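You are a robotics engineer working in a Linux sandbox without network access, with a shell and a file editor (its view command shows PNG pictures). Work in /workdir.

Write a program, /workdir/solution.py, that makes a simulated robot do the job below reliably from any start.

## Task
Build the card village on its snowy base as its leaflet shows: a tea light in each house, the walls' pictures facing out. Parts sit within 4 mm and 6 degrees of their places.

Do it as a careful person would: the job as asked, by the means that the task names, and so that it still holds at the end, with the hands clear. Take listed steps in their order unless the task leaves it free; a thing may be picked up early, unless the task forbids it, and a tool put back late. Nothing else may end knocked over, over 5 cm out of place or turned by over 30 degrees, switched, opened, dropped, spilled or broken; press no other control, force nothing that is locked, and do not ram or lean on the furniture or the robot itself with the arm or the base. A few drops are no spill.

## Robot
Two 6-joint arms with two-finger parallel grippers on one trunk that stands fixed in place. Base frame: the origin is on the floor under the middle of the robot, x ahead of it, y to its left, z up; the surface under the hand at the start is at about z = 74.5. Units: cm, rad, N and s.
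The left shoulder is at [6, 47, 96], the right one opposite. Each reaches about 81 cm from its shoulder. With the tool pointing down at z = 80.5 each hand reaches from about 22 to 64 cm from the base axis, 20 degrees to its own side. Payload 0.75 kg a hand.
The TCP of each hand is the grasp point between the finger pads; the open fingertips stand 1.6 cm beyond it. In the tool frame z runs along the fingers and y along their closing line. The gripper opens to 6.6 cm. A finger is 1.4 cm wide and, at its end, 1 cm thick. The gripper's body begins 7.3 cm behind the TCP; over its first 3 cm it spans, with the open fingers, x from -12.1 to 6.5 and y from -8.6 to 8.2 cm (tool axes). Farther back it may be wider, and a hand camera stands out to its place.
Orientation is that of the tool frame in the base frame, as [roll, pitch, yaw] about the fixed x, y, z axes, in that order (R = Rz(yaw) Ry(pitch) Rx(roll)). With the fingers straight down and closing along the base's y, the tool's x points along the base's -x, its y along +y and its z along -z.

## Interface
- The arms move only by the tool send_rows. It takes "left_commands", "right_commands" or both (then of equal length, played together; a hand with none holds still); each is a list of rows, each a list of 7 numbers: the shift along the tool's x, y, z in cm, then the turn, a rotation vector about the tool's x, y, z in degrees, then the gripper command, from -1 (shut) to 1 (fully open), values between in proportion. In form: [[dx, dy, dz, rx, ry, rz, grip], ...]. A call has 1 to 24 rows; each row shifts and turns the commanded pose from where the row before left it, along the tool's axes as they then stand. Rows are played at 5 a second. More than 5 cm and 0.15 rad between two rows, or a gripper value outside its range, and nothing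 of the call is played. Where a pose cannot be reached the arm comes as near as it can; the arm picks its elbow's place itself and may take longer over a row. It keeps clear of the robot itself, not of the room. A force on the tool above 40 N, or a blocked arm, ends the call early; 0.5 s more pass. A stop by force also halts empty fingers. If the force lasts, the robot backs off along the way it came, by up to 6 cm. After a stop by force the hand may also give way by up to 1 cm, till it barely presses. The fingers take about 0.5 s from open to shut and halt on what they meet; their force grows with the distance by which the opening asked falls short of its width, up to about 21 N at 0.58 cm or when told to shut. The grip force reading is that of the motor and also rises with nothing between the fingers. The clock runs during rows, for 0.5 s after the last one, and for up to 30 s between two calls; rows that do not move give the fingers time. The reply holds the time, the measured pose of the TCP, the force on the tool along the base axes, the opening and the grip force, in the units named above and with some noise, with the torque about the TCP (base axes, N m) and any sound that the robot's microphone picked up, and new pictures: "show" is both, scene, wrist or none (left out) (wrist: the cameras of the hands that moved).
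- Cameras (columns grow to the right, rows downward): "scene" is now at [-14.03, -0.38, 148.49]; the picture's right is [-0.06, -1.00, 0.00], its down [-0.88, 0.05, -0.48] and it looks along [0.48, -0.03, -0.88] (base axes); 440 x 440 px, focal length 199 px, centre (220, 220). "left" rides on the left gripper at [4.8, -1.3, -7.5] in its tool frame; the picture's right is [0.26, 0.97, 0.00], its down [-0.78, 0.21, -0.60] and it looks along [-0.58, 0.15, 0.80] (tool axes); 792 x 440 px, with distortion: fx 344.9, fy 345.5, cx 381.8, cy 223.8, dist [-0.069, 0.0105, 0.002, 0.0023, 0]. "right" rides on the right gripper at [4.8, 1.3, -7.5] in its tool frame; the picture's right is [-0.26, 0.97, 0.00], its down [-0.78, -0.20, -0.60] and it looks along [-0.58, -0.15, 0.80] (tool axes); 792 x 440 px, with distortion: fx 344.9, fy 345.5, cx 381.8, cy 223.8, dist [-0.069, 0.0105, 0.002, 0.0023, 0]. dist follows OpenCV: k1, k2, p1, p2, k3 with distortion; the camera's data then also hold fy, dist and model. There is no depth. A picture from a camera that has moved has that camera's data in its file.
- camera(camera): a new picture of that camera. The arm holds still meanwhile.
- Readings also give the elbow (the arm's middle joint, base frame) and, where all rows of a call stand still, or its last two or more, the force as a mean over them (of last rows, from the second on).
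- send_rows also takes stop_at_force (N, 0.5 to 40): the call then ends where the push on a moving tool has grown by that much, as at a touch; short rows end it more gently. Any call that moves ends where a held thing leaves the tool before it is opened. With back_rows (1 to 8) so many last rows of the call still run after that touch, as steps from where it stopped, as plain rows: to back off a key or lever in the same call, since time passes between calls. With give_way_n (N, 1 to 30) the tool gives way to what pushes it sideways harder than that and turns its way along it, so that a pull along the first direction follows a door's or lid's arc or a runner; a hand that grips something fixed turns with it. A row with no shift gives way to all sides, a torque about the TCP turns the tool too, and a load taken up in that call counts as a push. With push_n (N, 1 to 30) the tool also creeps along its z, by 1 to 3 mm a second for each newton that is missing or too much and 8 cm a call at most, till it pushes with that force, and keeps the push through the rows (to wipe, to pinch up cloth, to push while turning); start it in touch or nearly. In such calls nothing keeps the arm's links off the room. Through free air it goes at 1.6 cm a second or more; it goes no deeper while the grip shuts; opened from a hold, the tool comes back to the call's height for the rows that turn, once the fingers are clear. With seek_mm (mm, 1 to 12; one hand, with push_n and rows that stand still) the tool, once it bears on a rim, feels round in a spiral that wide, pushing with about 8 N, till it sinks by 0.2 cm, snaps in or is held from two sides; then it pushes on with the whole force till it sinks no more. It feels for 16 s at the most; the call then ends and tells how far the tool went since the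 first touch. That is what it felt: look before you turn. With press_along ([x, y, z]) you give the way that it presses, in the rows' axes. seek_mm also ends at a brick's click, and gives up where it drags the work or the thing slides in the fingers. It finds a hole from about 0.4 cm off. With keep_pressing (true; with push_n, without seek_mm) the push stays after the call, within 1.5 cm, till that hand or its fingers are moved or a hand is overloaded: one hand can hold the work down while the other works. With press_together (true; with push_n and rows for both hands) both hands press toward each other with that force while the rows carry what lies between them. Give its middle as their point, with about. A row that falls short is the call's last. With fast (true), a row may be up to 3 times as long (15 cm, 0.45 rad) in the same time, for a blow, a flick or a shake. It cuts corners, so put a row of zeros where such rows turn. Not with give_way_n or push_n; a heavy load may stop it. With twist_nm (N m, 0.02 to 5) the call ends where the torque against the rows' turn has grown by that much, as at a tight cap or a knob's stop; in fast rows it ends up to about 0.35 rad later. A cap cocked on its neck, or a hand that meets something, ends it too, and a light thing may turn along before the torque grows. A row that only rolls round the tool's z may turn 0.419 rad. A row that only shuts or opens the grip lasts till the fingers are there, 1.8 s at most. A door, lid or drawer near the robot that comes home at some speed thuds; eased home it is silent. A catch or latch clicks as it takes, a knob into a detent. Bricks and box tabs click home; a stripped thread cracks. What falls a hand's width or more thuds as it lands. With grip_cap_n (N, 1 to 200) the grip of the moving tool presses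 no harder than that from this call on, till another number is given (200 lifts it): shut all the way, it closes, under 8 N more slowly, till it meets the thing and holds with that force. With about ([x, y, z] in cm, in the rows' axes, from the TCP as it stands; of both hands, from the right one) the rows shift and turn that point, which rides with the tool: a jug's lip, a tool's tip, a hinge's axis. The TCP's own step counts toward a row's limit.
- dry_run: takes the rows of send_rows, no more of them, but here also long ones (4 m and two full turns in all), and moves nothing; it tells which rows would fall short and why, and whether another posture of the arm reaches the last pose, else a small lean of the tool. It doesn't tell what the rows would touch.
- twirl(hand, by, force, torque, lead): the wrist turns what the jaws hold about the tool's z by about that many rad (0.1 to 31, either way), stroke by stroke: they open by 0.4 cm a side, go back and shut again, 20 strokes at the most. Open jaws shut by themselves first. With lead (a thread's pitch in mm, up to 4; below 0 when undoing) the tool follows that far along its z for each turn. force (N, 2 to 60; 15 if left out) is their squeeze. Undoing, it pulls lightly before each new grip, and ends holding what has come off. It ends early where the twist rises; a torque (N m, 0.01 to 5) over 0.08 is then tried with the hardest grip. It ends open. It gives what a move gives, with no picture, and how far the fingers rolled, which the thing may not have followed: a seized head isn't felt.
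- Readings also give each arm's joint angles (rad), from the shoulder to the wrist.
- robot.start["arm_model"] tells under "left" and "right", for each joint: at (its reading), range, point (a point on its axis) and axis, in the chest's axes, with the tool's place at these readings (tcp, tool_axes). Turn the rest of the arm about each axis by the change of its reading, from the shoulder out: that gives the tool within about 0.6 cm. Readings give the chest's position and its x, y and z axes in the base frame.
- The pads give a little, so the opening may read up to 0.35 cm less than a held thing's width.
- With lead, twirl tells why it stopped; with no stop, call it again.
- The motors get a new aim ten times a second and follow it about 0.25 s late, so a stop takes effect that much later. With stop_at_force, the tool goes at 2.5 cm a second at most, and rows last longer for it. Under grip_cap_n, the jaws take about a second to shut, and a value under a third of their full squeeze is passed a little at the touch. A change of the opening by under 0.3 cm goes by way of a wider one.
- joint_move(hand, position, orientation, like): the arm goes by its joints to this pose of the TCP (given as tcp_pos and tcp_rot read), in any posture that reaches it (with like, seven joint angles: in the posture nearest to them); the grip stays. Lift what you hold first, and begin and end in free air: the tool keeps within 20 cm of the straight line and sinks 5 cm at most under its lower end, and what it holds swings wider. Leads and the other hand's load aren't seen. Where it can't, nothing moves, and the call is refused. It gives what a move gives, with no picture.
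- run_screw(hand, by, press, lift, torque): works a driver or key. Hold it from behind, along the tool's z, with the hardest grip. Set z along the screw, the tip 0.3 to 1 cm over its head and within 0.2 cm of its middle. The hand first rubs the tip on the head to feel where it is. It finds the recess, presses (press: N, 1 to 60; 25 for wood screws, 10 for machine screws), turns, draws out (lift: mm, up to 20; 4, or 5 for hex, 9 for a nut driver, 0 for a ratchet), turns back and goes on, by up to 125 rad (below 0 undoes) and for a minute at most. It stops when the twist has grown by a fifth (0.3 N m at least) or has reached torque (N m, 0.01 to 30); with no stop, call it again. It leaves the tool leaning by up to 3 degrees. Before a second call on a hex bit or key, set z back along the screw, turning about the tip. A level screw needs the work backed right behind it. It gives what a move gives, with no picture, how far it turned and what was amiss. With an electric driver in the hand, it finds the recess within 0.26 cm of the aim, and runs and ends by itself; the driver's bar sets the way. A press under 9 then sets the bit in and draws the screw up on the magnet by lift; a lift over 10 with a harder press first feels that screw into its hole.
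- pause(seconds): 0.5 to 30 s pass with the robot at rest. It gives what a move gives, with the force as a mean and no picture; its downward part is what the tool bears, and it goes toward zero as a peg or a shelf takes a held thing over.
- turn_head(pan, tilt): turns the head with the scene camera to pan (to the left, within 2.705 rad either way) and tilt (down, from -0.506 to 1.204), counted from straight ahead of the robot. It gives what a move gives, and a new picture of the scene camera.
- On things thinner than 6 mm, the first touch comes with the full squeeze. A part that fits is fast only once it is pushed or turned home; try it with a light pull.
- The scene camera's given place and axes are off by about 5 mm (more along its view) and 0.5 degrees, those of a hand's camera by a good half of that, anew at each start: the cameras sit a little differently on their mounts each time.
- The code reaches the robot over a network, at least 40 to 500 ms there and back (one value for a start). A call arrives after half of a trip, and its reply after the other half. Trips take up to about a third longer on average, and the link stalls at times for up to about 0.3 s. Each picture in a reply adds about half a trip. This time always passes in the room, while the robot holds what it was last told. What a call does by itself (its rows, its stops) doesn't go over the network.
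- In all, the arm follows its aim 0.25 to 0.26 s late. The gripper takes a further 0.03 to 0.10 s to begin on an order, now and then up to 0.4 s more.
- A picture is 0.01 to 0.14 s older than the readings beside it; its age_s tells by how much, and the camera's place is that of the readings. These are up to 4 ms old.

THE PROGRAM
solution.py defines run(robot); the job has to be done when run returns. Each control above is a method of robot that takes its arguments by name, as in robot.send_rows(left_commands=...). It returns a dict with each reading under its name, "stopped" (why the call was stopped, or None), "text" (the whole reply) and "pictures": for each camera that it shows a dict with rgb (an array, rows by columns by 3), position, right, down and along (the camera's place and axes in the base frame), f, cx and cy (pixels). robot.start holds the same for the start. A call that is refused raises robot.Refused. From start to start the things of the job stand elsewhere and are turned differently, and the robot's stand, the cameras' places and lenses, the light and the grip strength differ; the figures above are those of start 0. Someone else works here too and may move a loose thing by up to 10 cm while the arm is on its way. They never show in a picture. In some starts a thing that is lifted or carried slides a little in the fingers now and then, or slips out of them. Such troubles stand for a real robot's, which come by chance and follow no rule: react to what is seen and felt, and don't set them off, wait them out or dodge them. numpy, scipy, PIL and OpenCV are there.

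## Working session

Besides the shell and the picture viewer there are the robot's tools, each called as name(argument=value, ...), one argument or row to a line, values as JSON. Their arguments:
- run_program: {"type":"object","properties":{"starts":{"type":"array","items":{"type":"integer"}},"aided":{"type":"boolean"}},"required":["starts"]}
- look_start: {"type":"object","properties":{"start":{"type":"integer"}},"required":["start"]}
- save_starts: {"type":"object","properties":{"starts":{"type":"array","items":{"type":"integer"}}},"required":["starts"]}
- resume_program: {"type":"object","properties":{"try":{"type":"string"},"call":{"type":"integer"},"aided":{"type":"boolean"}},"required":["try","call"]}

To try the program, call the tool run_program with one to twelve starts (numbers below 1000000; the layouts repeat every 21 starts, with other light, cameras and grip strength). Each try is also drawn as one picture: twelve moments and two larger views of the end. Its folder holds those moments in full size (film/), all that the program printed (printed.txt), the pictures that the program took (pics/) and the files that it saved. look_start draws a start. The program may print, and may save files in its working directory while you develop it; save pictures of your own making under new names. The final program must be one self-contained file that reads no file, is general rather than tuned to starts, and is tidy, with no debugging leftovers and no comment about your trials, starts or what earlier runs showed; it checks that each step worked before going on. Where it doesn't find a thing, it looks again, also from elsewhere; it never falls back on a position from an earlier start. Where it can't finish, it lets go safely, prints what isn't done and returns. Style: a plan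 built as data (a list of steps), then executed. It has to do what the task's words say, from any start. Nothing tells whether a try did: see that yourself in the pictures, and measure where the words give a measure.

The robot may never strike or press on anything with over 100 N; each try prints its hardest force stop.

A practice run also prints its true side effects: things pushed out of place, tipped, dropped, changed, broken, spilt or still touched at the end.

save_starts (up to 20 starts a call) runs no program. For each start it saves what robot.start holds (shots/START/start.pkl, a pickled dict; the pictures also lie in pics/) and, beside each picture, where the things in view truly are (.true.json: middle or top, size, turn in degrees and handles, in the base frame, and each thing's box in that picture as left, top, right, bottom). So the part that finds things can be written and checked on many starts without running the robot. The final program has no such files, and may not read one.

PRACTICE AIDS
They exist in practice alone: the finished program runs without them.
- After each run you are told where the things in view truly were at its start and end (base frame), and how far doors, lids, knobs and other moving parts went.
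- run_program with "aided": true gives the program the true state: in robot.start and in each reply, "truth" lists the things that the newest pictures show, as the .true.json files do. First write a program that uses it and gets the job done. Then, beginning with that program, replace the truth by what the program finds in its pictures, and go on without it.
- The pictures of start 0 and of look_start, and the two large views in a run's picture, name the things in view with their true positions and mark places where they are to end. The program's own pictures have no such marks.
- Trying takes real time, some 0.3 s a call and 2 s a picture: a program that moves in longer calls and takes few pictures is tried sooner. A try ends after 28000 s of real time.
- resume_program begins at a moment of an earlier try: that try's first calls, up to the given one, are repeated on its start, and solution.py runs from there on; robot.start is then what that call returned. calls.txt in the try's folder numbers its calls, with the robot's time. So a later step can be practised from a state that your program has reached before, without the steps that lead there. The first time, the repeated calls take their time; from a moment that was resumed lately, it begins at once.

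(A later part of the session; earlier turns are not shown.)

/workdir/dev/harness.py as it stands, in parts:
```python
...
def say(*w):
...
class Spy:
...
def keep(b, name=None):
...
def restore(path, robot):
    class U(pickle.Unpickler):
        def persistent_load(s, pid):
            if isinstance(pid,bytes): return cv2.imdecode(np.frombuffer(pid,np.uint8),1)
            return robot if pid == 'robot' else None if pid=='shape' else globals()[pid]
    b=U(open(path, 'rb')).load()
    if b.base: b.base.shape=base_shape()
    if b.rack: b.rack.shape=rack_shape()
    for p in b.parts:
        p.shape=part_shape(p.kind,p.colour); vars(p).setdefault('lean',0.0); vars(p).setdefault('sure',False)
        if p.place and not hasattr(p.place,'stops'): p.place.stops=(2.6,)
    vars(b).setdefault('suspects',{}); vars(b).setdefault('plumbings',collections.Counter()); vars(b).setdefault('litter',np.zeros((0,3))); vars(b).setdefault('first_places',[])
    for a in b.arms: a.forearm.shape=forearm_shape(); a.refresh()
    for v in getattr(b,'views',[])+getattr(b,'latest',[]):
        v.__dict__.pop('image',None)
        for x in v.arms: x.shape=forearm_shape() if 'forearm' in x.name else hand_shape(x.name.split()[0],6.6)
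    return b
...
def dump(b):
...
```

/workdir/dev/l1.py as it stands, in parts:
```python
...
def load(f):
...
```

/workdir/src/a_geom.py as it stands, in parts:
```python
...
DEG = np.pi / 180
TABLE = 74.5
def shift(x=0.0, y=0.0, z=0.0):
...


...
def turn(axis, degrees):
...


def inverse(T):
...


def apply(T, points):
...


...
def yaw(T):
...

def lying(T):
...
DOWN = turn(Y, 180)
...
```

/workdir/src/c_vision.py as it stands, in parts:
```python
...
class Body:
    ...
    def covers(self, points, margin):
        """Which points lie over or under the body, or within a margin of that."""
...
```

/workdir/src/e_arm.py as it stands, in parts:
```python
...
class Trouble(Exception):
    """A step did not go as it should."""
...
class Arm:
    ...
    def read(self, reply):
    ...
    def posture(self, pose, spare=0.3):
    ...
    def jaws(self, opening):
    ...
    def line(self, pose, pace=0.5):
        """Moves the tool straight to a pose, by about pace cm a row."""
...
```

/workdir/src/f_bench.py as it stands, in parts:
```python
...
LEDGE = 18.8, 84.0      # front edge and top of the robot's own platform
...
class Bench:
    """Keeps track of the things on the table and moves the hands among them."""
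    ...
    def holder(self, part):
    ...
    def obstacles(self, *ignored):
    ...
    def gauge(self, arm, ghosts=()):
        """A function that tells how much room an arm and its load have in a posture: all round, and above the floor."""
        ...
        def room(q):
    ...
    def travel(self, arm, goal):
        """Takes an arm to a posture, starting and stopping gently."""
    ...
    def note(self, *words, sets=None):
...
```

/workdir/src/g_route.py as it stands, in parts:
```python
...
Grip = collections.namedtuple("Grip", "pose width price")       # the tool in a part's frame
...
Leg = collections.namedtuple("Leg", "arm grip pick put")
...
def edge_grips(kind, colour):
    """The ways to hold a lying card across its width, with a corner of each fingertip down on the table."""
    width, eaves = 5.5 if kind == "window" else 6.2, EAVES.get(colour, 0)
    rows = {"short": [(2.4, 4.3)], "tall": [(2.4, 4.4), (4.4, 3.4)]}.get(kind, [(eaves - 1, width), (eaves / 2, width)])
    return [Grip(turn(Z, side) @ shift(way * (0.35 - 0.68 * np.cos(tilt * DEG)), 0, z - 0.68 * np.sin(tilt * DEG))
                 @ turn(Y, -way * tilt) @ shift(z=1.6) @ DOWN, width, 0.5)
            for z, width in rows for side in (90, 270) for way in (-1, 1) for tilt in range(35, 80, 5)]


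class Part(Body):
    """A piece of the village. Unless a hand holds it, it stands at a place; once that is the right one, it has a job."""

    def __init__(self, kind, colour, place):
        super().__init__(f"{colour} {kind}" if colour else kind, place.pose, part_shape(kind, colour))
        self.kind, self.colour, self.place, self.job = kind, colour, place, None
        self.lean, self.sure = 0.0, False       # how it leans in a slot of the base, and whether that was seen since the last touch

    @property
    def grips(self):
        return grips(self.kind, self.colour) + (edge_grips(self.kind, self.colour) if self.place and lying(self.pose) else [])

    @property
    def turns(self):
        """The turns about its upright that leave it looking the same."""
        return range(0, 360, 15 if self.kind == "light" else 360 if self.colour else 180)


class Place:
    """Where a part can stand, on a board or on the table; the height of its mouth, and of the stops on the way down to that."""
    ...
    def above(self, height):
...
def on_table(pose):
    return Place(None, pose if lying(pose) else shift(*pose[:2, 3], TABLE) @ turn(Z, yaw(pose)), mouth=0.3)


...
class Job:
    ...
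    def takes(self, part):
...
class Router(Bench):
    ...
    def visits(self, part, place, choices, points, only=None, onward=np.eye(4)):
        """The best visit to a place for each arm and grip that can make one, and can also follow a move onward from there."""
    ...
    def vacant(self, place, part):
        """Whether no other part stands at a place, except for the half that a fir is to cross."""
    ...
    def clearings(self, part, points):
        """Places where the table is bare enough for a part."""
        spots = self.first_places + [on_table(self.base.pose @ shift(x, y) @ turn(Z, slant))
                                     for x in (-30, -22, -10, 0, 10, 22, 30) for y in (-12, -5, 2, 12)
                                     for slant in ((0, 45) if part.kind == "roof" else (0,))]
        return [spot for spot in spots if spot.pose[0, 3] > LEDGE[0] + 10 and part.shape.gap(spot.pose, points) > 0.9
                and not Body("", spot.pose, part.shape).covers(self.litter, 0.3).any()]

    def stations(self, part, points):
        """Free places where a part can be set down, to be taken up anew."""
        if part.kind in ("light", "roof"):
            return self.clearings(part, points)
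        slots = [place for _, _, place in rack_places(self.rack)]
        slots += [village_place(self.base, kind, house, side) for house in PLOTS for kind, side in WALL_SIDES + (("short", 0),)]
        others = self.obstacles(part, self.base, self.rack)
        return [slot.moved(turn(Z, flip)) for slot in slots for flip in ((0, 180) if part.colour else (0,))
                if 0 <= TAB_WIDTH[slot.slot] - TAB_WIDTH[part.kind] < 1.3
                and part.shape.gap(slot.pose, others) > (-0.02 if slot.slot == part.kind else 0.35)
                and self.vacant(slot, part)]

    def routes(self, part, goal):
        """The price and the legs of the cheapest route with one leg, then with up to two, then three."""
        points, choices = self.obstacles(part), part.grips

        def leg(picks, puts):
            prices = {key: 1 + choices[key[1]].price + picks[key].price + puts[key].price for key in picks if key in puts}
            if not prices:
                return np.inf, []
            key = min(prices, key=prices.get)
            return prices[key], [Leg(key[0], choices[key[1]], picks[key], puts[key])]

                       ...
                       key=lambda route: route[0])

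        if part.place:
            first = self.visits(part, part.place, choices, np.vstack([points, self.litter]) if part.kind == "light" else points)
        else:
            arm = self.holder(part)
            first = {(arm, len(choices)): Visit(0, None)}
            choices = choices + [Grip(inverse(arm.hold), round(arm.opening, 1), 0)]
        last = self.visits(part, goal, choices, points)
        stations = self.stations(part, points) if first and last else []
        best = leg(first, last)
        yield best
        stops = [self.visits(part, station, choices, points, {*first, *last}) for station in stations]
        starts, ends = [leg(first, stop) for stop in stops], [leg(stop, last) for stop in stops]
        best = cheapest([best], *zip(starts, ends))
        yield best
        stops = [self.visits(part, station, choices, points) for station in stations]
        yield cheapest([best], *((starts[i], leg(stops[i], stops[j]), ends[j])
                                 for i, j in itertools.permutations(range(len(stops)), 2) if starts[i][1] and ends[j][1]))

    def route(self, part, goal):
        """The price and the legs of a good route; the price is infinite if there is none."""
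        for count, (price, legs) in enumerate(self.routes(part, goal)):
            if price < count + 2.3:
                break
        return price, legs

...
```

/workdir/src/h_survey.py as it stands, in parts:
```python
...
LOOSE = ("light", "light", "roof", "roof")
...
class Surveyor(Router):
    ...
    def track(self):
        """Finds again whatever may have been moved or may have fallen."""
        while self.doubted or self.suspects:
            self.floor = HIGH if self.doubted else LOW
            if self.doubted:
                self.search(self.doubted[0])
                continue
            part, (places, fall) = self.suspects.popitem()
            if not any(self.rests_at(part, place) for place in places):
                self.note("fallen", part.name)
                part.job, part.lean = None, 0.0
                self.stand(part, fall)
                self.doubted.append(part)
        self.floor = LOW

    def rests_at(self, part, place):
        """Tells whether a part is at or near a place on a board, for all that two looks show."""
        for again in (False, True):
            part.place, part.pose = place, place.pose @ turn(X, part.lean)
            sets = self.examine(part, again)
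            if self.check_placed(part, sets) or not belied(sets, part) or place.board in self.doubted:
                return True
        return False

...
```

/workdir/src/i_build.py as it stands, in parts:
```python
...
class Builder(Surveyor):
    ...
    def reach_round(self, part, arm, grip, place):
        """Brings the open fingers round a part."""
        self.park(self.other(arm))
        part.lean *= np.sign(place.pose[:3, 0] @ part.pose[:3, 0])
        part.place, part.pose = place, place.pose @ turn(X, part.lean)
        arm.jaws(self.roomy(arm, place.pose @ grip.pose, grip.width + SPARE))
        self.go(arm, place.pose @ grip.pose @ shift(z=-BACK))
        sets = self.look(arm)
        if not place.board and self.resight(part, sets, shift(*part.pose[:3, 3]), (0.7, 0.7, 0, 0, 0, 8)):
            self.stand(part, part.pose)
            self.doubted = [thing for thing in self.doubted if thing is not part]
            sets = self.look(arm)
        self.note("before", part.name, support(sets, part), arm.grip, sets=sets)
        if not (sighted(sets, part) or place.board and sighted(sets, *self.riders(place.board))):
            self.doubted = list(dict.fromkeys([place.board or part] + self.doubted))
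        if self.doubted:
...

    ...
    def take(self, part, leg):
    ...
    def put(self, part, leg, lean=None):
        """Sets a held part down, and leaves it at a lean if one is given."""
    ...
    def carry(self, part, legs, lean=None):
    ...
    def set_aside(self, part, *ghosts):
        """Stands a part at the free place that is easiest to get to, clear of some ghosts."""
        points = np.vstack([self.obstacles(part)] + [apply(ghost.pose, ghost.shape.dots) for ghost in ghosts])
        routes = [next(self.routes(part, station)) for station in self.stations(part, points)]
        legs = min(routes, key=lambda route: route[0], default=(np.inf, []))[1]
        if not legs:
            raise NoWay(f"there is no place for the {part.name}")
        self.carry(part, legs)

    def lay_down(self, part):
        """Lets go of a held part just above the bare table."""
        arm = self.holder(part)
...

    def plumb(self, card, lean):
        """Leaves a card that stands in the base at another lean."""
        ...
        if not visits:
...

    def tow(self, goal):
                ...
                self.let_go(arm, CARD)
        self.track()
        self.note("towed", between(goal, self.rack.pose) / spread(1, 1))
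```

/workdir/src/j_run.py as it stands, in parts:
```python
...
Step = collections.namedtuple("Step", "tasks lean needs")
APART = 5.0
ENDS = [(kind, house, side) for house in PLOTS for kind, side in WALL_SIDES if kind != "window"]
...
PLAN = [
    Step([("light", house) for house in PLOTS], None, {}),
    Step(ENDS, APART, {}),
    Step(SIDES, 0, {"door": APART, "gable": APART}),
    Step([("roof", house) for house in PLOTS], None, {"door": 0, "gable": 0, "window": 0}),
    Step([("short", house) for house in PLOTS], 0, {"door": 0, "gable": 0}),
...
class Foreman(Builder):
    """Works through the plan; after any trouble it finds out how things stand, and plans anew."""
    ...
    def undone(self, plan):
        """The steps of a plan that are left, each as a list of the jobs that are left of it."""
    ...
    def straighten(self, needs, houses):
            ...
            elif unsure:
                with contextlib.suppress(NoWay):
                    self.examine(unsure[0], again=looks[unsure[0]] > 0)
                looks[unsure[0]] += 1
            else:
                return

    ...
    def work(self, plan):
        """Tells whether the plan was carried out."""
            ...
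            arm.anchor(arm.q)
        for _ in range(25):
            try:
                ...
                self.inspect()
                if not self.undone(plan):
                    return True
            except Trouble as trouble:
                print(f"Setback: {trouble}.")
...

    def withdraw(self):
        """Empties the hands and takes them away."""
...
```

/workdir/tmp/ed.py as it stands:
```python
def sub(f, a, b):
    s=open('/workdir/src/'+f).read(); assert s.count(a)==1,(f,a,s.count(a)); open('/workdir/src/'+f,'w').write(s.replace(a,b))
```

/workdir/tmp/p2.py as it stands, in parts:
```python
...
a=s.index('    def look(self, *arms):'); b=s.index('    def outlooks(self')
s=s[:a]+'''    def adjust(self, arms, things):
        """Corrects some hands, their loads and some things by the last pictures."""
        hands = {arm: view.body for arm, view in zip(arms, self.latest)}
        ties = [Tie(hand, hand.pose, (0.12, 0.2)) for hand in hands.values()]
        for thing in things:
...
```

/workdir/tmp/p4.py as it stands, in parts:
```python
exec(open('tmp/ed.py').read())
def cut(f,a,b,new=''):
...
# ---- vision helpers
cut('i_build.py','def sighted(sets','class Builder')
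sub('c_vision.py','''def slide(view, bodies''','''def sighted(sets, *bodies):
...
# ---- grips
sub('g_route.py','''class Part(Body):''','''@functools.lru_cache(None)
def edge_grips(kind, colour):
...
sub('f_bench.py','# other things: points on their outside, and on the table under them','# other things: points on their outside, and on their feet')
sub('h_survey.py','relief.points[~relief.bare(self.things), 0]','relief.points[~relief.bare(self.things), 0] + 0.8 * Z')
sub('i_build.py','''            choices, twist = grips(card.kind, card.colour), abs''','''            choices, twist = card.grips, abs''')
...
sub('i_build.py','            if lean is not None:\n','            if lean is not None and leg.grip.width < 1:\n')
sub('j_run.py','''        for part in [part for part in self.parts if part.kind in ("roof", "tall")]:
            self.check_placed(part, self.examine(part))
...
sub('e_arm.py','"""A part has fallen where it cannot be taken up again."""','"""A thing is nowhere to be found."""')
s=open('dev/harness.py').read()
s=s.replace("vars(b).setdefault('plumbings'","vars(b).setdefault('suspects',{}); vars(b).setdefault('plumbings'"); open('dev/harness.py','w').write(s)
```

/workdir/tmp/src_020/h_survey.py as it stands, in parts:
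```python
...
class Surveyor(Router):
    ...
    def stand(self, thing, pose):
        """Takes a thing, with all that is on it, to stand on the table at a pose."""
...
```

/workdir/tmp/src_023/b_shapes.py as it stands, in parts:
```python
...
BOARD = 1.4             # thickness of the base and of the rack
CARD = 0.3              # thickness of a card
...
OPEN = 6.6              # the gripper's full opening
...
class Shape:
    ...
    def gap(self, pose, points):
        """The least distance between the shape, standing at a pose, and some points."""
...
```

```bash
cd /workdir; cat > tmp/p5.py <<'EOF'
exec(open('tmp/ed.py').read())
sub('h_survey.py','''                self.note("fallen", part.name)
                part.job, part.lean = None, 0.0
                self.stand(part, fall)
                self.doubted.append(part)
''','''                part.job, part.lean = None, 0.0
                self.stand(part, fall)
                self.doubted.append(part)
                raise Trouble(f"the {part.name} has fallen")
''')
sub('j_run.py','''                if not self.undone(plan):
                    return True
''','''                return True
''')
EOF
python tmp/p5.py; cat > dev/k6.py <<'EOF'
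# routes for cards lying about
exec(open('dev/l1.py').read().split("if __name__")[0])
rng=np.random.default_rng(int(sys.argv[1]))
for run in sys.argv[2:]:
  fs=sorted(glob.glob(f'runs/{run}/look*.pkl')); rng.shuffle(fs); k=0
  for f in fs:
    b=load(f); b.__class__=Foreman
    arm=next((a for a in b.arms if a.held and a.held.kind not in LOOSE),None)
    if not arm or not b.errand: continue
    part=arm.held; arm.held=None; pts=b.obstacles(part)
    jobs=[j for js in b.undone(PLAN) for j in js if j.takes(part) and b.vacant(j.place,part)]
    while True:
        pose=b.base.pose@shift(rng.uniform(-24,24),rng.uniform(-12,14),CARD/2-BOARD)@turn(Z,rng.uniform(0,360))@turn(X,90)@shift(z=-3.5)@turn(Z,180*rng.integers(2))
        if part.shape.gap(pose,pts)>0.3 and apply(pose,part.shape.corners)[:,0].min()>25 and not b.base.covers(apply(pose,part.shape.corners),0).any() and not b.rack.covers(apply(pose,part.shape.corners),0).any(): break
    b.stand(part,pose); t=time.time()
    first=b.visits(part,part.place,part.grips,pts)
    price,legs=min((b.route(part,j.place) for j in jobs[:2]),key=lambda r:r[0])
    print(run,f[-8:-4],part.name,apply(pose,(0,0,3.5))[:2].round(),'top',round(np.degrees(np.arctan2(pose[1,2],pose[0,2]))),'picks',len(first),round(price,1),[(l.arm.side[0],round(np.degrees(np.arccos(-l.grip.pose[2,2]))),l.put.place.board.name) for l in legs],round(time.time()-t),flush=True)
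    k+=1
    if k==7: break
EOF
(OMP_NUM_THREADS=1 python dev/k6.py 1 023_start110 023_start111 023_start112 > tmp/k6a.txt 2>&1 &); OMP_NUM_THREADS=1 python dev/k6.py 2 023_start113 023_start116 023_start120 > tmp/k6b.txt 2>&1; sleep 20; cat tmp/k6a.txt tmp/k6b.txt | cut -c10-
```

```text
110 0401 blue window [ 41. -30.] top -108 picks 28 4.2 [('r', 50, 'rack'), ('r', 10, 'base')] 8
110 0231 blue gable [ 31. -31.] top 23 picks 6 3.7 [('r', 60, 'base'), ('r', 0, 'base')] 8
110 0449 red window [31. 13.] top -55 picks 2 inf [] 13
110 0328 blue door [32. 13.] top 105 picks 19 3.7 [('l', 45, 'base')] 2
110 0441 red window [ 35. -30.] top 163 picks 16 3.8 [('r', 50, 'rack'), ('r', 0, 'base')] 11
110 0520 red window [ 31. -31.] top -18 picks 30 3.8 [('r', 55, 'rack'), ('r', 0, 'base')] 8
110 0198 red door [ 31. -29.] top -169 picks 0 inf [] 0
111 0459 blue window [30. 26.] top -174 picks 3 inf [] 17
111 0433 blue window [38. 26.] top 145 picks 0 inf [] 2
111 0807 tall [ 43. -22.] top 173 picks 60 2.7 [('r', 50, 'base')] 1
111 0251 blue gable [33. 25.] top 100 picks 10 inf [] 4
111 0259 blue gable [32. 25.] top -4 picks 3 inf [] 4
111 0385 red window [34. 21.] top -51 picks 2 inf [] 8
111 0218 red door [39. 23.] top 120 picks 8 inf [] 2
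112 0524 blue window [33. 24.] top -107 picks 5 inf [] 4
112 0875 tall [45. -6.] top -74 picks 8 inf [] 1
112 0177 blue door [45. 16.] top -73 picks 0 inf [] 0
112 0336 red gable [ 33. -22.] top -79 picks 28 4.9 [('r', 35, 'rack'), ('r', 25, 'base')] 3
113 0807 tall [41. 20.] top 114 picks 28 2.8 [('l', 45, 'base')] 1
113 0350 red window [32. 15.] top 19 picks 10 inf [] 15
113 0724 short [37. 20.] top 31 picks 26 3.7 [('l', 60, 'rack'), ('l', 5, 'base')] 3
113 0378 red window [31. -5.] top 42 picks 0 inf [] 1
113 0838 tall [28.  0.] top -105 picks 0 inf [] 1
113 0812 tall [29. -3.] top -95 picks 0 inf [] 1
113 0755 short [29. -4.] top 87 picks 0 inf [] 0
116 0230 red door [ 41. -17.] top 65 picks 2 inf [] 2
116 0418 red window [28. 25.] top -167 picks 2 inf [] 7
116 0374 red window [ 28. -11.] top -155 picks 2 inf [] 16
116 0429 red window [30. -6.] top -103 picks 0 inf [] 1
116 0330 blue gable [ 43. -18.] top -45 picks 2 inf [] 4
116 0262 red gable [ 43. -18.] top -30 picks 0 inf [] 0
116 0511 blue window [35. 24.] top -161 picks 11 inf [] 6
120 0312 blue gable [ 33. -16.] top 87 picks 19 3.7 [('l', 50, 'rack'), ('l', 0, 'base')] 5
120 0890 tall [32. 31.] top -10 picks 30 2.7 [('l', 60, 'base')] 1
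120 0229 red door [33. 31.] top 159 picks 0 inf [] 0
120 0453 blue window [ 33. -16.] top 122 picks 36 4.4 [('l', 55, 'rack'), ('l', 5, 'base')] 8
120 0894 tall [28. 22.] top 91 picks 24 2.7 [('l', 50, 'base')] 1
120 0458 blue window [ 33. -13.] top 120 picks 16 inf [] 7
120 0562 red window [ 29. -13.] top -98 picks 14 6.7 [('r', 55, 'rack'), ('r', 30, 'rack'), ('l', 15, 'base')] 5
```

```bash
cd /workdir; cat > tmp/p6.py <<'EOF'
exec(open('tmp/ed.py').read())
def cut(f,a,b,new=''):
    s=open('/workdir/src/'+f).read(); i=s.index(a); j=s.index(b,i); old=s[i:j]; open('/workdir/src/'+f,'w').write(s[:i]+new+s[j:]); return old
cut('g_route.py','    return [Grip(turn(Z, side) @ shift(way','class Part(Body)','''    found = []
    for (z, width), side, way, tilt in itertools.product(rows, (90, 270), (-1, 1), (35, 40, 45, 50, 55, 60, 70, 80, 90, 105, 120)):
        cosine, sine = 0.68 * np.cos(tilt * DEG), 0.68 * np.sin(tilt * DEG)
        tip = turn(Z, side) @ shift(way * (0.35 - abs(cosine)), 0, z - sine * np.sign(90 - tilt))
        found.append(Grip(tip @ turn(Y, -way * tilt) @ shift(z=1.6) @ DOWN, width, 0.5))
    return found


''')
sub('g_route.py','''        self.lean, self.sure = 0.0, False       # how it leans in a slot of the base, and whether that was seen since the last touch
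''','''        self.lean, self.sure = 0.0, False       # how it leans in a slot of the base, and whether that was seen since the last touch
        self.toppled = False                    # whether it is a card that has to be stood up again
''')
sub('g_route.py','if self.place and lying(self.pose) else [])','if self.toppled else [])')
sub('g_route.py','''    return Place(None, pose if lying(pose) else shift(*pose[:2, 3], TABLE) @ turn(Z, yaw(pose)), mouth=0.3)''',
'''    if lying(pose):
        return Place(None, pose, mouth=0)
    return Place(None, shift(*pose[:2, 3], TABLE) @ turn(Z, yaw(pose)), mouth=0.3)''')
cut('g_route.py','        spots = self.first_places +','    def stations(self','''        spots = self.first_places + [on_table(self.base.pose @ shift(x, y) @ turn(Z, slant))
                                     for x in (-30, -22, -10, 0, 10, 22, 30) for y in (-12, -5, 2, 12)
                                     for slant in ((0, 45) if part.kind == "roof" else (0,))]
        if part.toppled:
            spots = [on_table(spot.above(CARD / 2) @ turn(Z, heading) @ turn(X, 90) @ shift(z=-3.5) @ turn(Z, face))
                     for spot in spots for heading in range(0, 360, 45) for face in (0, 180)]
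        return [spot for spot in spots if apply(spot.pose, part.shape.corners)[:, 0].min() > LEDGE[0] + 6.5
                and part.shape.gap(spot.pose, points) > 0.9 and part.shape.gap(spot.pose, self.litter) > 0.3]

''')
cut('g_route.py','    def routes(self, part, goal):','        points, choices','''    def routes(self, part, goals):
        """The price and the legs of the cheapest route to one of some goals with one leg, then with up to two, then three."""
''')
sub('g_route.py','''        last = self.visits(part, goal, choices, points)
        stations = self.stations(part, points) if first and last else []
        best = leg(first, last)
        yield best
''','''        last = dict(sorted((visit for goal in goals for visit in self.visits(part, goal, choices, points).items()),
                           key=lambda visit: -visit[1].price))
        best = leg(first, last)
        yield best
        stations = (self.clearings if part.toppled else self.stations)(part, points) if first and last else []
''')
sub('g_route.py','def route(self, part, goal):','def route(self, part, *goals):')
sub('g_route.py','enumerate(self.routes(part, goal))','enumerate(self.routes(part, goals))')
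sub('i_build.py','''        routes = [next(self.routes(part, station)) for station in self.stations(part, points)]
        legs = min(routes, key=lambda route: route[0], default=(np.inf, []))[1]
''','''        legs = self.route(part, *self.stations(part, points))[1]
''')
sub('i_build.py','''        self.carry(part, legs)

''','''        self.carry(part, legs)
        part.toppled = False

''')
sub('i_build.py','''    def plumb(self, card, lean):''','''    def tidy(self):
        """Stands the cards that have fallen over in free slots."""
        while any(part.toppled for part in self.parts):
            self.set_aside(max(self.parts, key=lambda part: (bool(self.holder(part)), part.toppled)))

    def plumb(self, card, lean):''')
sub('h_survey.py','part.job, part.lean = None, 0.0\n                self.stand(part, fall)','part.job, part.lean, part.toppled = None, 0.0, lying(fall)\n                self.stand(part, fall)')
sub('j_run.py','''                self.track()
                while self.undone''','''                self.track()
                self.tidy()
                while self.undone''')
s=open('dev/harness.py').read()
s=s.replace("vars(p).setdefault('sure',False)","vars(p).setdefault('sure',False); vars(p).setdefault('toppled',False)"); open('dev/harness.py','w').write(s)
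s=open('dev/k6.py').read()
s=s.replace("b.stand(part,pose);","b.stand(part,pose); part.toppled=True; b.litter=b.litter+0.8*Z;").replace("min((b.route(part,j.place) for j in jobs[:2]),key=lambda r:r[0])","b.route(part,*b.stations(part,pts))").replace("l.put.place.board.name","l.put.place.board and l.put.place.board.name"); open('dev/k6.py','w').write(s)
EOF
python tmp/p6.py; sed -n '/def clearings/,/def route(self/p' src/g_route.py; (OMP_NUM_THREADS=1 python dev/k6.py 1 023_start110 023_start111 023_start112 > tmp/k6a.txt 2>&1 &); OMP_NUM_THREADS=1 timeout 500 python dev/k6.py 2 023_start113 023_start116 023_start120 > tmp/k6b.txt 2>&1; sleep 20; cat tmp/k6a.txt tmp/k6b.txt | cut -c10-
```

```text
    def clearings(self, part, points):
        """Places where the table is bare enough for a part."""
        spots = self.first_places + [on_table(self.base.pose @ shift(x, y) @ turn(Z, slant))
                                     for x in (-30, -22, -10, 0, 10, 22, 30) for y in (-12, -5, 2, 12)
                                     for slant in ((0, 45) if part.kind == "roof" else (0,))]
        if part.toppled:
            spots = [on_table(spot.above(CARD / 2) @ turn(Z, heading) @ turn(X, 90) @ shift(z=-3.5) @ turn(Z, face))
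                     for spot in spots for heading in range(0, 360, 45) for face in (0, 180)]
        return [spot for spot in spots if apply(spot.pose, part.shape.corners)[:, 0].min() > LEDGE[0] + 6.5
                and part.shape.gap(spot.pose, points) > 0.9 and part.shape.gap(spot.pose, self.litter) > 0.3]

    def stations(self, part, points):
        """Free places where a part can be set down, to be taken up anew."""
        if part.kind in ("light", "roof"):
            return self.clearings(part, points)
        slots = [place for _, _, place in rack_places(self.rack)]
        slots += [village_place(self.base, kind, house, side) for house in PLOTS for kind, side in WALL_SIDES + (("short", 0),)]
        others = self.obstacles(part, self.base, self.rack)
        return [slot.moved(turn(Z, flip)) for slot in slots for flip in ((0, 180) if part.colour else (0,))
                if 0 <= TAB_WIDTH[slot.slot] - TAB_WIDTH[part.kind] < 1.3
                and part.shape.gap(slot.pose, others) > (-0.02 if slot.slot == part.kind else 0.35)
                and self.vacant(slot, part)]

    def routes(self, part, goals):
        """The price and the legs of the cheapest route to one of some goals with one leg, then with up to two, then three."""
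        points, choices = self.obstacles(part), part.grips

        def leg(picks, puts):
            prices = {key: 1 + choices[key[1]].price + picks[key].price + puts[key].price for key in picks if key in puts}
            if not prices:
                return np.inf, []
            key = min(prices, key=prices.get)
            return prices[key], [Leg(key[0], choices[key[1]], picks[key], puts[key])]

        def cheapest(*routes):
            return min(((sum(price for price, _ in legs), [leg for _, one in legs for leg in one]) for legs in routes),
                       key=lambda route: route[0])

        if part.place:
            first = self.visits(part, part.place, choices, np.vstack([points, self.litter]) if part.kind == "light" else points)
        else:
            arm = self.holder(part)
            first = {(arm, len(choices)): Visit(0, None)}
            choices = choices + [Grip(inverse(arm.hold), round(arm.opening, 1), 0)]
        last = dict(sorted((visit for goal in goals for visit in self.visits(part, goal, choices, points).items()),
                           key=lambda visit: -visit[1].price))
        best = leg(first, last)
        yield best
        stations = (self.clearings if part.toppled else self.stations)(part, points) if first and last else []
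        stops = [self.visits(part, station, choices, points, {*first, *last}) for station in stations]
        starts, ends = [leg(first, stop) for stop in stops], [leg(stop, last) for stop in stops]
        best = cheapest([best], *zip(starts, ends))
        yield best
        stops = [self.visits(part, station, choices, points) for station in stations]
        yield cheapest([best], *((starts[i], leg(stops[i], stops[j]), ends[j])
                                 for i, j in itertools.permutations(range(len(stops)), 2) if starts[i][1] and ends[j][1]))

    def route(self, part, *goals):
110 0401 blue window [ 41. -30.] top -108 picks 30 2.9 [('r', 50, 'rack')] 10
110 0231 blue gable [ 31. -31.] top 23 picks 7 2.7 [('r', 60, 'base')] 8
110 0449 red window [31. 13.] top -55 picks 7 inf [] 21
110 0328 blue door [32. 13.] top 105 picks 29 2.9 [('l', 50, 'rack')] 3
110 0441 red window [ 35. -30.] top 163 picks 26 2.7 [('r', 50, 'rack')] 13
110 0520 red window [ 31. -31.] top -18 picks 33 2.7 [('r', 55, 'rack')] 10
110 0198 red door [ 31. -29.] top -169 picks 13 6.6 [('r', 120, None), ('r', 60, 'base')] 8
111 0459 blue window [30. 26.] top -174 picks 13 6.6 [('l', 105, None), ('l', 70, 'rack')] 15
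111 0433 blue window [38. 26.] top 145 picks 0 inf [] 4
111 0807 tall [ 43. -22.] top 173 picks 76 2.8 [('r', 55, 'rack')] 4
111 0251 blue gable [33. 25.] top 100 picks 19 6.7 [('l', 90, None), ('l', 50, 'rack')] 8
111 0259 blue gable [32. 25.] top -4 picks 14 6.7 [('l', 70, None), ('l', 50, 'rack')] 7
111 0385 red window [34. 21.] top -51 picks 8 6.6 [('l', 80, None), ('l', 60, 'rack')] 19
111 0218 red door [39. 23.] top 120 picks 16 6.9 [('l', 90, None), ('l', 35, 'rack')] 9
112 0524 blue window [33. 24.] top -107 picks 11 7.0 [('l', 120, None), ('l', 50, 'rack')] 17
112 0875 tall [45. -6.] top -74 picks 4 3.2 [('r', 70, 'rack')] 13
112 0177 blue door [45. 16.] top -73 picks 0 inf [] 1
112 0336 red gable [ 33. -22.] top -79 picks 34 3.7 [('r', 35, 'rack')] 12
112 0455 blue window [30. 23.] top 49 picks 18 6.9 [('l', 120, None), ('l', 50, 'rack')] 17
112 0378 red window [33. 24.] top 33 picks 15 inf [] 23
112 0171 blue door [ 39. -21.] top -107 picks 32 3.5 [('r', 50, 'base')] 11
113 0807 tall [41. 20.] top 114 picks 42 6.7 [('l', 80, None), ('r', 55, 'rack')] 17
113 0350 red window [32. 15.] top 19 picks 14 6.7 [('l', 60, None), ('l', 35, 'rack')] 22
113 0724 short [37. 20.] top 31 picks 32 2.7 [('l', 60, 'rack')] 11
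113 0378 red window [31. -5.] top 42 picks 0 inf [] 5
113 0838 tall [28.  0.] top -105 picks 0 inf [] 0
113 0812 tall [29. -3.] top -95 picks 0 inf [] 0
113 0755 short [29. -4.] top 87 picks 0 inf [] 1
116 0230 red door [ 41. -17.] top 65 picks 6 7.1 [('r', 105, None), ('r', 45, 'rack')] 8
116 0418 red window [28. 25.] top -167 picks 13 7.5 [('l', 120, None), ('l', 45, 'rack')] 19
116 0374 red window [ 28. -11.] top -155 picks 7 11.8 [('r', 105, None), ('l', 80, None), ('l', 50, 'rack')] 14
116 0429 red window [30. -6.] top -103 picks 0 inf [] 5
116 0330 blue gable [ 43. -18.] top -45 picks 2 7.0 [('r', 70, None), ('r', 50, 'rack')] 8
116 0262 red gable [ 43. -18.] top -30 picks 0 inf [] 2
116 0511 blue window [35. 24.] top -161 picks 17 3.3 [('l', 60, 'rack')] 8
120 0312 blue gable [ 33. -16.] top 87 picks 28 2.7 [('l', 50, 'rack')] 5
120 0890 tall [32. 31.] top -10 picks 30 inf [] 19
120 0229 red door [33. 31.] top 159 picks 8 6.6 [('l', 105, None), ('l', 50, 'rack')] 8
120 0453 blue window [ 33. -16.] top 122 picks 35 3.3 [('l', 55, 'rack')] 18
120 0894 tall [28. 22.] top 91 picks 28 inf [] 17
120 0458 blue window [ 33. -13.] top 120 picks 17 6.6 [('l', 60, None), ('l', 50, 'rack')] 21
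120 0562 red window [ 29. -13.] top -98 picks 28 3.4 [('r', 55, 'rack')] 17
```

```bash
cd /workdir; cat > tmp/p7.py <<'EOF'
exec(open('tmp/ed.py').read())
sub('g_route.py','part.shape.gap(spot.pose, self.litter) > 0.3]','part.shape.gap(spot.pose, self.litter) > 0.6]')
sub('i_build.py','''        self.carry(part, legs)
        part.toppled = False
''','''        self.carry(part, legs)
''')
sub('i_build.py','            part.place, part.pose = place, place.pose\n','            part.place, part.pose, part.toppled = place, place.pose, lying(place.pose)\n')
sub('i_build.py','''        while any(part.toppled for part in self.parts):
            self.set_aside(max(self.parts, key=lambda part: (bool(self.holder(part)), part.toppled)))
''','''        with contextlib.suppress(NoWay):
            while any(part.toppled for part in self.parts):
                self.set_aside(max(self.parts, key=lambda part: (bool(self.holder(part)), part.toppled)))
''')
EOF
python tmp/p7.py; cat > dev/e18.py <<'EOF'

exec_e17 = True
_note=Bench.note
def note2(self,*w,**k):
    _note(self,*w,**k)
    if w[0]=='TROUBLE': say(''.join('  @'+f.name for f in traceback.extract_tb(w[1].__traceback__))); keep(self,f'trouble{self.robot.n:04d}.pkl')
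Bench.note=note2
def drop(b,part,rng):
    choices=part.grips; pts=b.obstacles(part); vs=b.visits(part,part.place,choices,pts)
    if not vs: return False
    arm,i=min(vs,key=lambda k:vs[k].price+choices[k[1]].price)
    b.errand=[part.place]; b.take(part,Leg(arm,choices[i],vs[arm,i],None)); room=b.gauge(arm)
    light=Part('light',None,on_table(np.eye(4))); spots=[s for s in b.clearings(light,pts) if s.pose[0,3]>31]
    spots.sort(key=lambda s:-min(np.linalg.norm((np.vstack([pts[pts[:,2]<82],b.litter])-s.pose[:3,3])[:,:2],axis=1).min(),7)+rng.normal()*0.5)
    for s in spots:
        for a in rng.permutation(range(0,360,30)):
            q=arm.posture(s.above(rng.uniform(2.5,5))@turn(Z,a)@turn(X,rng.normal()*5)@inverse(arm.hold))
            if q is not None and room(q)[0]>1.5:
                b.travel(arm,q); b.note('DROP',part.name,part.pose[:3,3]); arm.jaws(OPEN if part.kind in LOOSE else 2.5); arm.line(shift(z=5)@arm.hand.pose); arm.jaws(0); b.trusted=[]; return True
def run(robot):
    robot=Spy(robot); b=Foreman(robot); Foreman.inspect=lambda s: None
    rng=np.random.default_rng(int(abs(robot.start['left_tcp_pos'][0])*1000))
    try:
        b.work([]); keep(b,'survey.pkl'); done=0
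        kinds=list(rng.permutation(['window','door','short','gable','tall','window']))
        for kind in kinds:
            for part in rng.permutation([p for p in b.parts if p.kind==kind and not p.toppled]):
                try: ok=drop(b,part,rng)
                except Trouble as t: say('drop failed',t); ok=False
                if ok: break
            else: continue
            r=b.work([]); print(part.name,r,'stood up' if part.place and not part.toppled else 'NOT stood up',robot.n); done+=1
            if not r or part.toppled or done==3 or robot.n>380: break
        b.withdraw()
    except Exception as e:
        say(traceback.format_exc()); print(repr(e)); keep(b,'crash.pkl')
    finally: dump(b)
EOF
sed -i 's/for _ in range(25):/for _ in range(SETBACKS):/; s/^APART = 5.0/APART = 5.0\nSETBACKS = 25       # so many troubles are put up with/' src/j_run.py; echo 'SETBACKS=7' >> dev/e18.py; dev/mk.sh e18
```

```text
ok
```

run_program(
  starts=[110,111,113,116,120,123],
)

```text
start 110: the program ran to its end; ended at 428 s after 125 calls; force stops 0; side effects: none; picture: runs/024_start110/film.png
truly, at the start (base frame, cm): village base middle [38.2, -9.3, 75.4], turned 94.0 degrees; battery tea light middle [27.2, 17.5, 76.3], turned 132.0 degrees; snowy roof middle [41.1, 13.5, 77.5], turned -101.0 degrees; door wall middle [51.9, -10.2, 79.6], turned -90.0 degrees; gable wall middle [58.1, -3.8, 79.6], turned -90.0 degrees; window wall middle [51.9, 15.0, 78.0], turned -90.0 degrees; window wall middle [51.9, -27.0, 78.0], turned -90.0 degrees; battery tea light middle [38.6, -32.0, 76.3], turned 85.0 degrees; snowy roof middle [70.2, -22.1, 77.5], turned -103.0 degrees; door wall middle [58.1, 13.0, 80.6], turned -90.0 degrees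; gable wall middle [58.1, -20.6, 80.6], turned -90.0 degrees; window wall middle [58.1, -12.2, 79.0], turned -90.0 degrees; window wall middle [51.9, -1.8, 79.0], turned -90.0 degrees; short fir half middle [51.9, 6.6, 78.5], turned -90.0 degrees; tall fir half middle [58.1, 4.6, 79.7], turned -90.0 degrees; short fir half middle [51.9, -18.6, 78.5], turned -90.0 degrees
truly, at the end (base frame, cm): village base middle [38.2, -9.3, 75.4], turned 94.0 degrees; battery tea light middle [27.2, 17.5, 76.3], turned 132.0 degrees; snowy roof middle [41.1, 13.5, 77.5], turned -101.0 degrees; door wall middle [51.9, -10.2, 79.6], turned -90.0 degrees; gable wall middle [58.1, -3.8, 79.6], turned -90.0 degrees; window wall middle [51.9, 15.0, 78.0], turned -90.0 degrees; window wall middle [51.9, -27.0, 78.0], turned -90.0 degrees; battery tea light middle [38.6, -32.0, 76.3], turned 85.0 degrees; snowy roof middle [70.2, -22.1, 77.5], turned -103.0 degrees; door wall middle [58.1, 13.0, 80.6], turned -90.0 degrees; gable wall middle [57.0, -35.5, 75.6], turned 127.0 degrees; window wall middle [58.1, -12.2, 79.0], turned -90.0 degrees; window wall middle [51.9, -1.8, 79.0], turned -90.0 degrees; short fir half middle [51.9, 6.6, 78.5], turned -90.0 degrees; tall fir half middle [58.1, 4.6, 79.7], turned -90.0 degrees; short fir half middle [51.9, -18.6, 78.5], turned -90.0 degrees
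Setback: the blue gable has fallen.
blue gable True NOT stood up 121
calls 125 real 480 pic 49 move 274 cpu 94 MB 311

start 111: the program ran to its end; ended at 884 s after 253 calls; force stops 0; side effects: none; picture: runs/024_start111/film.png
truly, at the start (base frame, cm): village base middle [37.6, 1.0, 75.4], turned -100.0 degrees; battery tea light middle [29.3, 22.9, 76.3], turned 74.0 degrees; snowy roof middle [65.8, 14.2, 77.5], turned -151.0 degrees; door wall middle [50.3, -4.4, 79.6], turned -89.0 degrees; gable wall middle [56.4, 2.2, 79.6], turned -89.0 degrees; window wall middle [49.7, 20.8, 78.0], turned -89.0 degrees; window wall middle [50.7, -21.2, 78.0], turned -89.0 degrees; battery tea light middle [32.6, -29.9, 76.3], turned 80.0 degrees; snowy roof middle [41.5, -23.9, 77.5], turned -98.0 degrees; door wall middle [55.9, 19.0, 80.6], turned -89.0 degrees; gable wall middle [56.8, -14.6, 80.6], turned -89.0 degrees; window wall middle [56.6, -6.2, 79.0], turned -89.0 degrees; window wall middle [50.1, 4.0, 79.0], turned -89.0 degrees; short fir half middle [49.9, 12.4, 78.5], turned -89.0 degrees; tall fir half middle [56.2, 10.6, 79.7], turned -89.0 degrees; short fir half middle [50.5, -12.8, 78.5], turned -89.0 degrees
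truly, at the end (base frame, cm): village base middle [37.6, 1.0, 75.4], turned -100.0 degrees; battery tea light middle [29.3, 22.9, 76.3], turned 74.0 degrees; snowy roof middle [65.8, 14.2, 77.5], turned -151.0 degrees; door wall middle [50.3, -4.4, 79.6], turned -89.0 degrees; gable wall middle [56.4, 2.2, 79.6], turned -89.0 degrees; window wall middle [36.8, 23.6, 77.4], turned -160.0 degrees; window wall middle [38.4, -1.1, 78.0], turned -10.0 degrees; battery tea light middle [32.6, -29.9, 76.3], turned 80.0 degrees; snowy roof middle [41.5, -23.9, 77.5], turned -98.0 degrees; door wall middle [55.9, 19.0, 80.6], turned -89.0 degrees; gable wall middle [56.8, -14.6, 80.6], turned -89.0 degrees; window wall middle [56.6, -6.2, 79.0], turned -89.0 degrees; window wall middle [50.1, 4.0, 79.0], turned -89.0 degrees; short fir half middle [49.9, 12.4, 78.5], turned -89.0 degrees; tall fir half middle [56.1, 10.6, 79.7], turned -89.0 degrees; short fir half middle [50.5, -12.8, 78.5], turned -89.0 degrees
Setback: the red window has fallen.
Setback: the red window is not to be found.
red window False NOT stood up 218
calls 253 real 931 pic 93 move 624 cpu 160 MB 312

start 113: the program ran to its end; ended at 787 s after 213 calls; force stops 0; side effects: none; picture: runs/024_start113/film.png
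truly, at the start (base frame, cm): village base middle [40.4, -2.9, 75.4], turned 89.0 degrees; battery tea light middle [29.2, 14.7, 76.3], turned 36.0 degrees; snowy roof middle [39.9, 19.6, 77.5], turned -88.0 degrees; door wall middle [50.8, -3.9, 79.6], turned -89.0 degrees; gable wall middle [56.9, 2.7, 79.6], turned -89.0 degrees; window wall middle [50.3, 21.3, 78.0], turned -89.0 degrees; window wall middle [51.1, -20.7, 78.0], turned -89.0 degrees; battery tea light middle [29.4, -11.8, 76.3], turned -18.0 degrees; snowy roof middle [39.6, -25.9, 77.5], turned -82.0 degrees; door wall middle [56.6, 19.4, 80.6], turned -89.0 degrees; gable wall middle [57.2, -14.1, 80.6], turned -89.0 degrees; window wall middle [57.1, -5.7, 79.0], turned -89.0 degrees; window wall middle [50.7, 4.5, 79.0], turned -89.0 degrees; short fir half middle [50.5, 12.9, 78.5], turned -89.0 degrees; tall fir half middle [56.7, 11.1, 79.7], turned -89.0 degrees; short fir half middle [51.0, -12.3, 78.5], turned -89.0 degrees
truly, at the end (base frame, cm): village base middle [40.4, -2.9, 75.4], turned 89.0 degrees; battery tea light middle [29.2, 14.7, 76.3], turned 36.0 degrees; snowy roof middle [39.9, 19.6, 77.5], turned -88.0 degrees; door wall middle [50.8, -3.9, 79.6], turned -89.0 degrees; gable wall middle [56.9, 2.7, 79.6], turned -89.0 degrees; window wall middle [50.4, 21.3, 78.0], turned -89.0 degrees; window wall middle [51.1, -20.7, 78.0], turned -89.0 degrees; battery tea light middle [29.4, -11.8, 76.3], turned -18.0 degrees; snowy roof middle [39.6, -25.9, 77.5], turned -82.0 degrees; door wall middle [56.6, 19.4, 80.6], turned -89.0 degrees; gable wall middle [57.2, -14.1, 80.6], turned -89.0 degrees; window wall middle [57.1, -5.7, 79.0], turned -89.0 degrees;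 window wall middle [50.7, 4.5, 79.0], turned -89.0 degrees; short fir half middle [50.5, 12.9, 78.5], turned -89.0 degrees; tall fir half middle [40.2, 28.6, 77.9], turned 166.0 degrees; short fir half middle [51.0, -12.3, 78.5], turned -89.0 degrees
Setback: the tall has fallen.
Setback: the tall is not to be found.
tall False NOT stood up 210
calls 213 real 785 pic 79 move 465 cpu 170 MB 313

start 116: the program ran to its end; ended at 1007 s after 286 calls; force stops 0; side effects: none; picture: runs/024_start116/film.png
truly, at the start (base frame, cm): village base middle [37.6, 2.1, 75.4], turned -83.0 degrees; battery tea light middle [31.1, 28.0, 76.3], turned -90.0 degrees; snowy roof middle [40.5, 25.8, 77.5], turned -74.0 degrees; door wall middle [50.6, 1.0, 79.6], turned -88.0 degrees; gable wall middle [56.6, 7.5, 79.6], turned -88.0 degrees; window wall middle [49.9, 26.2, 78.0], turned -88.0 degrees; window wall middle [51.0, -15.8, 78.0], turned -88.0 degrees; battery tea light middle [63.9, -23.9, 76.3], turned 4.0 degrees; snowy roof middle [34.8, -21.9, 77.5], turned -56.0 degrees; door wall middle [56.1, 24.3, 80.6], turned -88.0 degrees; gable wall middle [57.0, -9.3, 80.6], turned -88.0 degrees; window wall middle [56.8, -0.9, 79.0], turned -88.0 degrees; window wall middle [50.3, 9.4, 79.0], turned -88.0 degrees; short fir half middle [50.1, 17.8, 78.5], turned -88.0 degrees; tall fir half middle [56.4, 15.9, 79.7], turned -88.0 degrees; short fir half middle [50.8, -7.4, 78.5], turned -88.0 degrees
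truly, at the end (base frame, cm): village base middle [37.6, 2.1, 75.4], turned -83.0 degrees; battery tea light middle [31.1, 28.0, 76.3], turned -90.0 degrees; snowy roof middle [40.5, 25.8, 77.5], turned -74.0 degrees; door wall middle [50.5, 1.0, 79.6], turned -89.0 degrees; gable wall middle [56.6, 7.5, 79.6], turned -88.0 degrees; window wall middle [49.9, 26.2, 78.0], turned -88.0 degrees; window wall middle [51.0, -15.8, 78.0], turned -88.0 degrees; battery tea light middle [63.9, -23.9, 76.3], turned 4.0 degrees; snowy roof middle [34.8, -21.9, 77.5], turned -56.0 degrees; door wall middle [56.1, 24.3, 80.6], turned -88.0 degrees; gable wall middle [57.0, -9.3, 80.6], turned -88.0 degrees; window wall middle [56.8, -0.9, 79.0], turned -89.0 degrees; window wall middle [50.3, 9.4, 79.0], turned -88.0 degrees; short fir half middle [50.1, 17.8, 78.5], turned -88.0 degrees; tall fir half middle [56.3, 15.9, 79.7], turned -88.0 degrees; short fir half middle [50.8, -7.4, 78.5], turned -88.0 degrees
Setback: the right camera does not find the base where it was.
Setback: the tall has fallen.
Setback: the tall is not to be found.
tall False NOT stood up 283
calls 286 real 929 pic 112 move 573 cpu 191 MB 335

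start 120: the program ran to its end; ended at 436 s after 125 calls; force stops 0; side effects: none; picture: runs/024_start120/film.png
truly, at the start (base frame, cm): village base middle [36.3, 8.3, 75.4], turned -91.0 degrees; battery tea light middle [33.4, 31.8, 76.3], turned -96.0 degrees; snowy roof middle [41.3, 30.7, 77.5], turned -96.0 degrees; door wall middle [51.8, 1.3, 79.6], turned -86.0 degrees; gable wall middle [57.6, 8.1, 79.6], turned -86.0 degrees; window wall middle [50.1, 26.4, 78.0], turned -86.0 degrees; window wall middle [53.0, -15.5, 78.0], turned -86.0 degrees; battery tea light middle [29.3, -13.5, 76.3], turned -83.0 degrees; snowy roof middle [41.5, -14.8, 77.5], turned -166.0 degrees; door wall middle [56.4, 24.8, 80.6], turned -86.0 degrees; gable wall middle [58.8, -8.7, 80.6], turned -86.0 degrees; window wall middle [58.2, -0.3, 79.0], turned -86.0 degrees; window wall middle [51.2, 9.6, 79.0], turned -86.0 degrees; short fir half middle [50.7, 18.0, 78.5], turned -86.0 degrees; tall fir half middle [57.0, 16.5, 79.7], turned -86.0 degrees; short fir half middle [52.4, -7.1, 78.5], turned -86.0 degrees
truly, at the end (base frame, cm): village base middle [36.3, 8.3, 75.4], turned -91.0 degrees; battery tea light middle [33.4, 31.8, 76.3], turned -96.0 degrees; snowy roof middle [41.3, 30.7, 77.5], turned -96.0 degrees; door wall middle [51.8, 1.3, 79.6], turned -86.0 degrees; gable wall middle [57.6, 8.1, 79.6], turned -86.0 degrees; window wall middle [50.1, 26.4, 78.0], turned -86.0 degrees; window wall middle [53.0, -15.5, 78.0], turned -86.0 degrees; battery tea light middle [29.3, -13.5, 76.3], turned -83.0 degrees; snowy roof middle [41.6, -14.7, 77.5], turned -166.0 degrees; door wall middle [56.4, 24.8, 80.6], turned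 -86.0 degrees; gable wall middle [33.6, -18.5, 74.6], turned -38.0 degrees; window wall middle [58.2, -0.3, 79.0], turned -86.0 degrees; window wall middle [51.2, 9.6, 79.0], turned -86.0 degrees; short fir half middle [50.7, 18.0, 78.5], turned -86.0 degrees; tall fir half middle [57.0, 16.5, 79.7], turned -86.0 degrees; short fir half middle [52.4, -7.1, 78.5], turned -86.0 degrees
Setback: the blue gable has fallen.
blue gable True NOT stood up 121
calls 125 real 487 pic 48 move 275 cpu 93 MB 311

start 123: the program ran to its end; ended at 782 s after 217 calls; force stops 0; side effects: none; picture: runs/024_start123/film.png
truly, at the start (base frame, cm): village base middle [35.1, 8.9, 75.4], turned -93.0 degrees; battery tea light middle [30.5, 31.1, 76.3], turned -85.0 degrees; snowy roof middle [42.2, 31.2, 77.5], turned -90.0 degrees; door wall middle [50.7, 2.3, 79.6], turned -91.0 degrees; gable wall middle [57.0, 8.6, 79.6], turned -91.0 degrees; window wall middle [51.2, 27.5, 78.0], turned -91.0 degrees; window wall middle [50.3, -14.5, 78.0], turned -91.0 degrees; battery tea light middle [38.5, -13.6, 76.3], turned -19.0 degrees; snowy roof middle [65.6, -7.4, 77.5], turned 101.0 degrees; door wall middle [57.4, 25.4, 80.6], turned -91.0 degrees; gable wall middle [56.7, -8.2, 80.6], turned -91.0 degrees; window wall middle [56.8, 0.2, 79.0], turned -91.0 degrees; window wall middle [50.9, 10.7, 79.0], turned -91.0 degrees; short fir half middle [51.0, 19.1, 78.5], turned -91.0 degrees; tall fir half middle [57.2, 17.0, 79.7], turned -91.0 degrees; short fir half middle [50.5, -6.1, 78.5], turned -91.0 degrees
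truly, at the end (base frame, cm): village base middle [35.1, 8.9, 75.4], turned -93.0 degrees; battery tea light middle [30.5, 31.1, 76.3], turned -85.0 degrees; snowy roof middle [42.2, 31.2, 77.5], turned -90.0 degrees; door wall middle [50.7, 2.3, 79.6], turned -91.0 degrees; gable wall middle [57.0, 8.6, 79.6], turned -91.0 degrees; window wall middle [51.2, 27.5, 78.0], turned -91.0 degrees; window wall middle [50.3, -14.5, 78.0], turned -91.0 degrees; battery tea light middle [38.5, -13.6, 76.3], turned -19.0 degrees; snowy roof middle [65.6, -7.4, 77.5], turned 101.0 degrees; door wall middle [57.3, 25.4, 80.6], turned -91.0 degrees; gable wall middle [56.7, -8.2, 80.6], turned -91.0 degrees; window wall middle [56.8, 0.2, 79.0], turned -91.0 degrees; window wall middle [50.8, 10.7, 79.0], turned -91.0 degrees; short fir half middle [51.0, 19.1, 78.5], turned -91.0 degrees; tall fir half middle [27.1, 39.2, 74.6], turned 87.0 degrees; short fir half middle [50.5, -6.1, 78.5], turned -91.0 degrees
Setback: the tall has fallen.
Setback: the tall is not to be found.
tall False NOT stood up 214
calls 217 real 785 pic 73 move 491 cpu 167 MB 312
```

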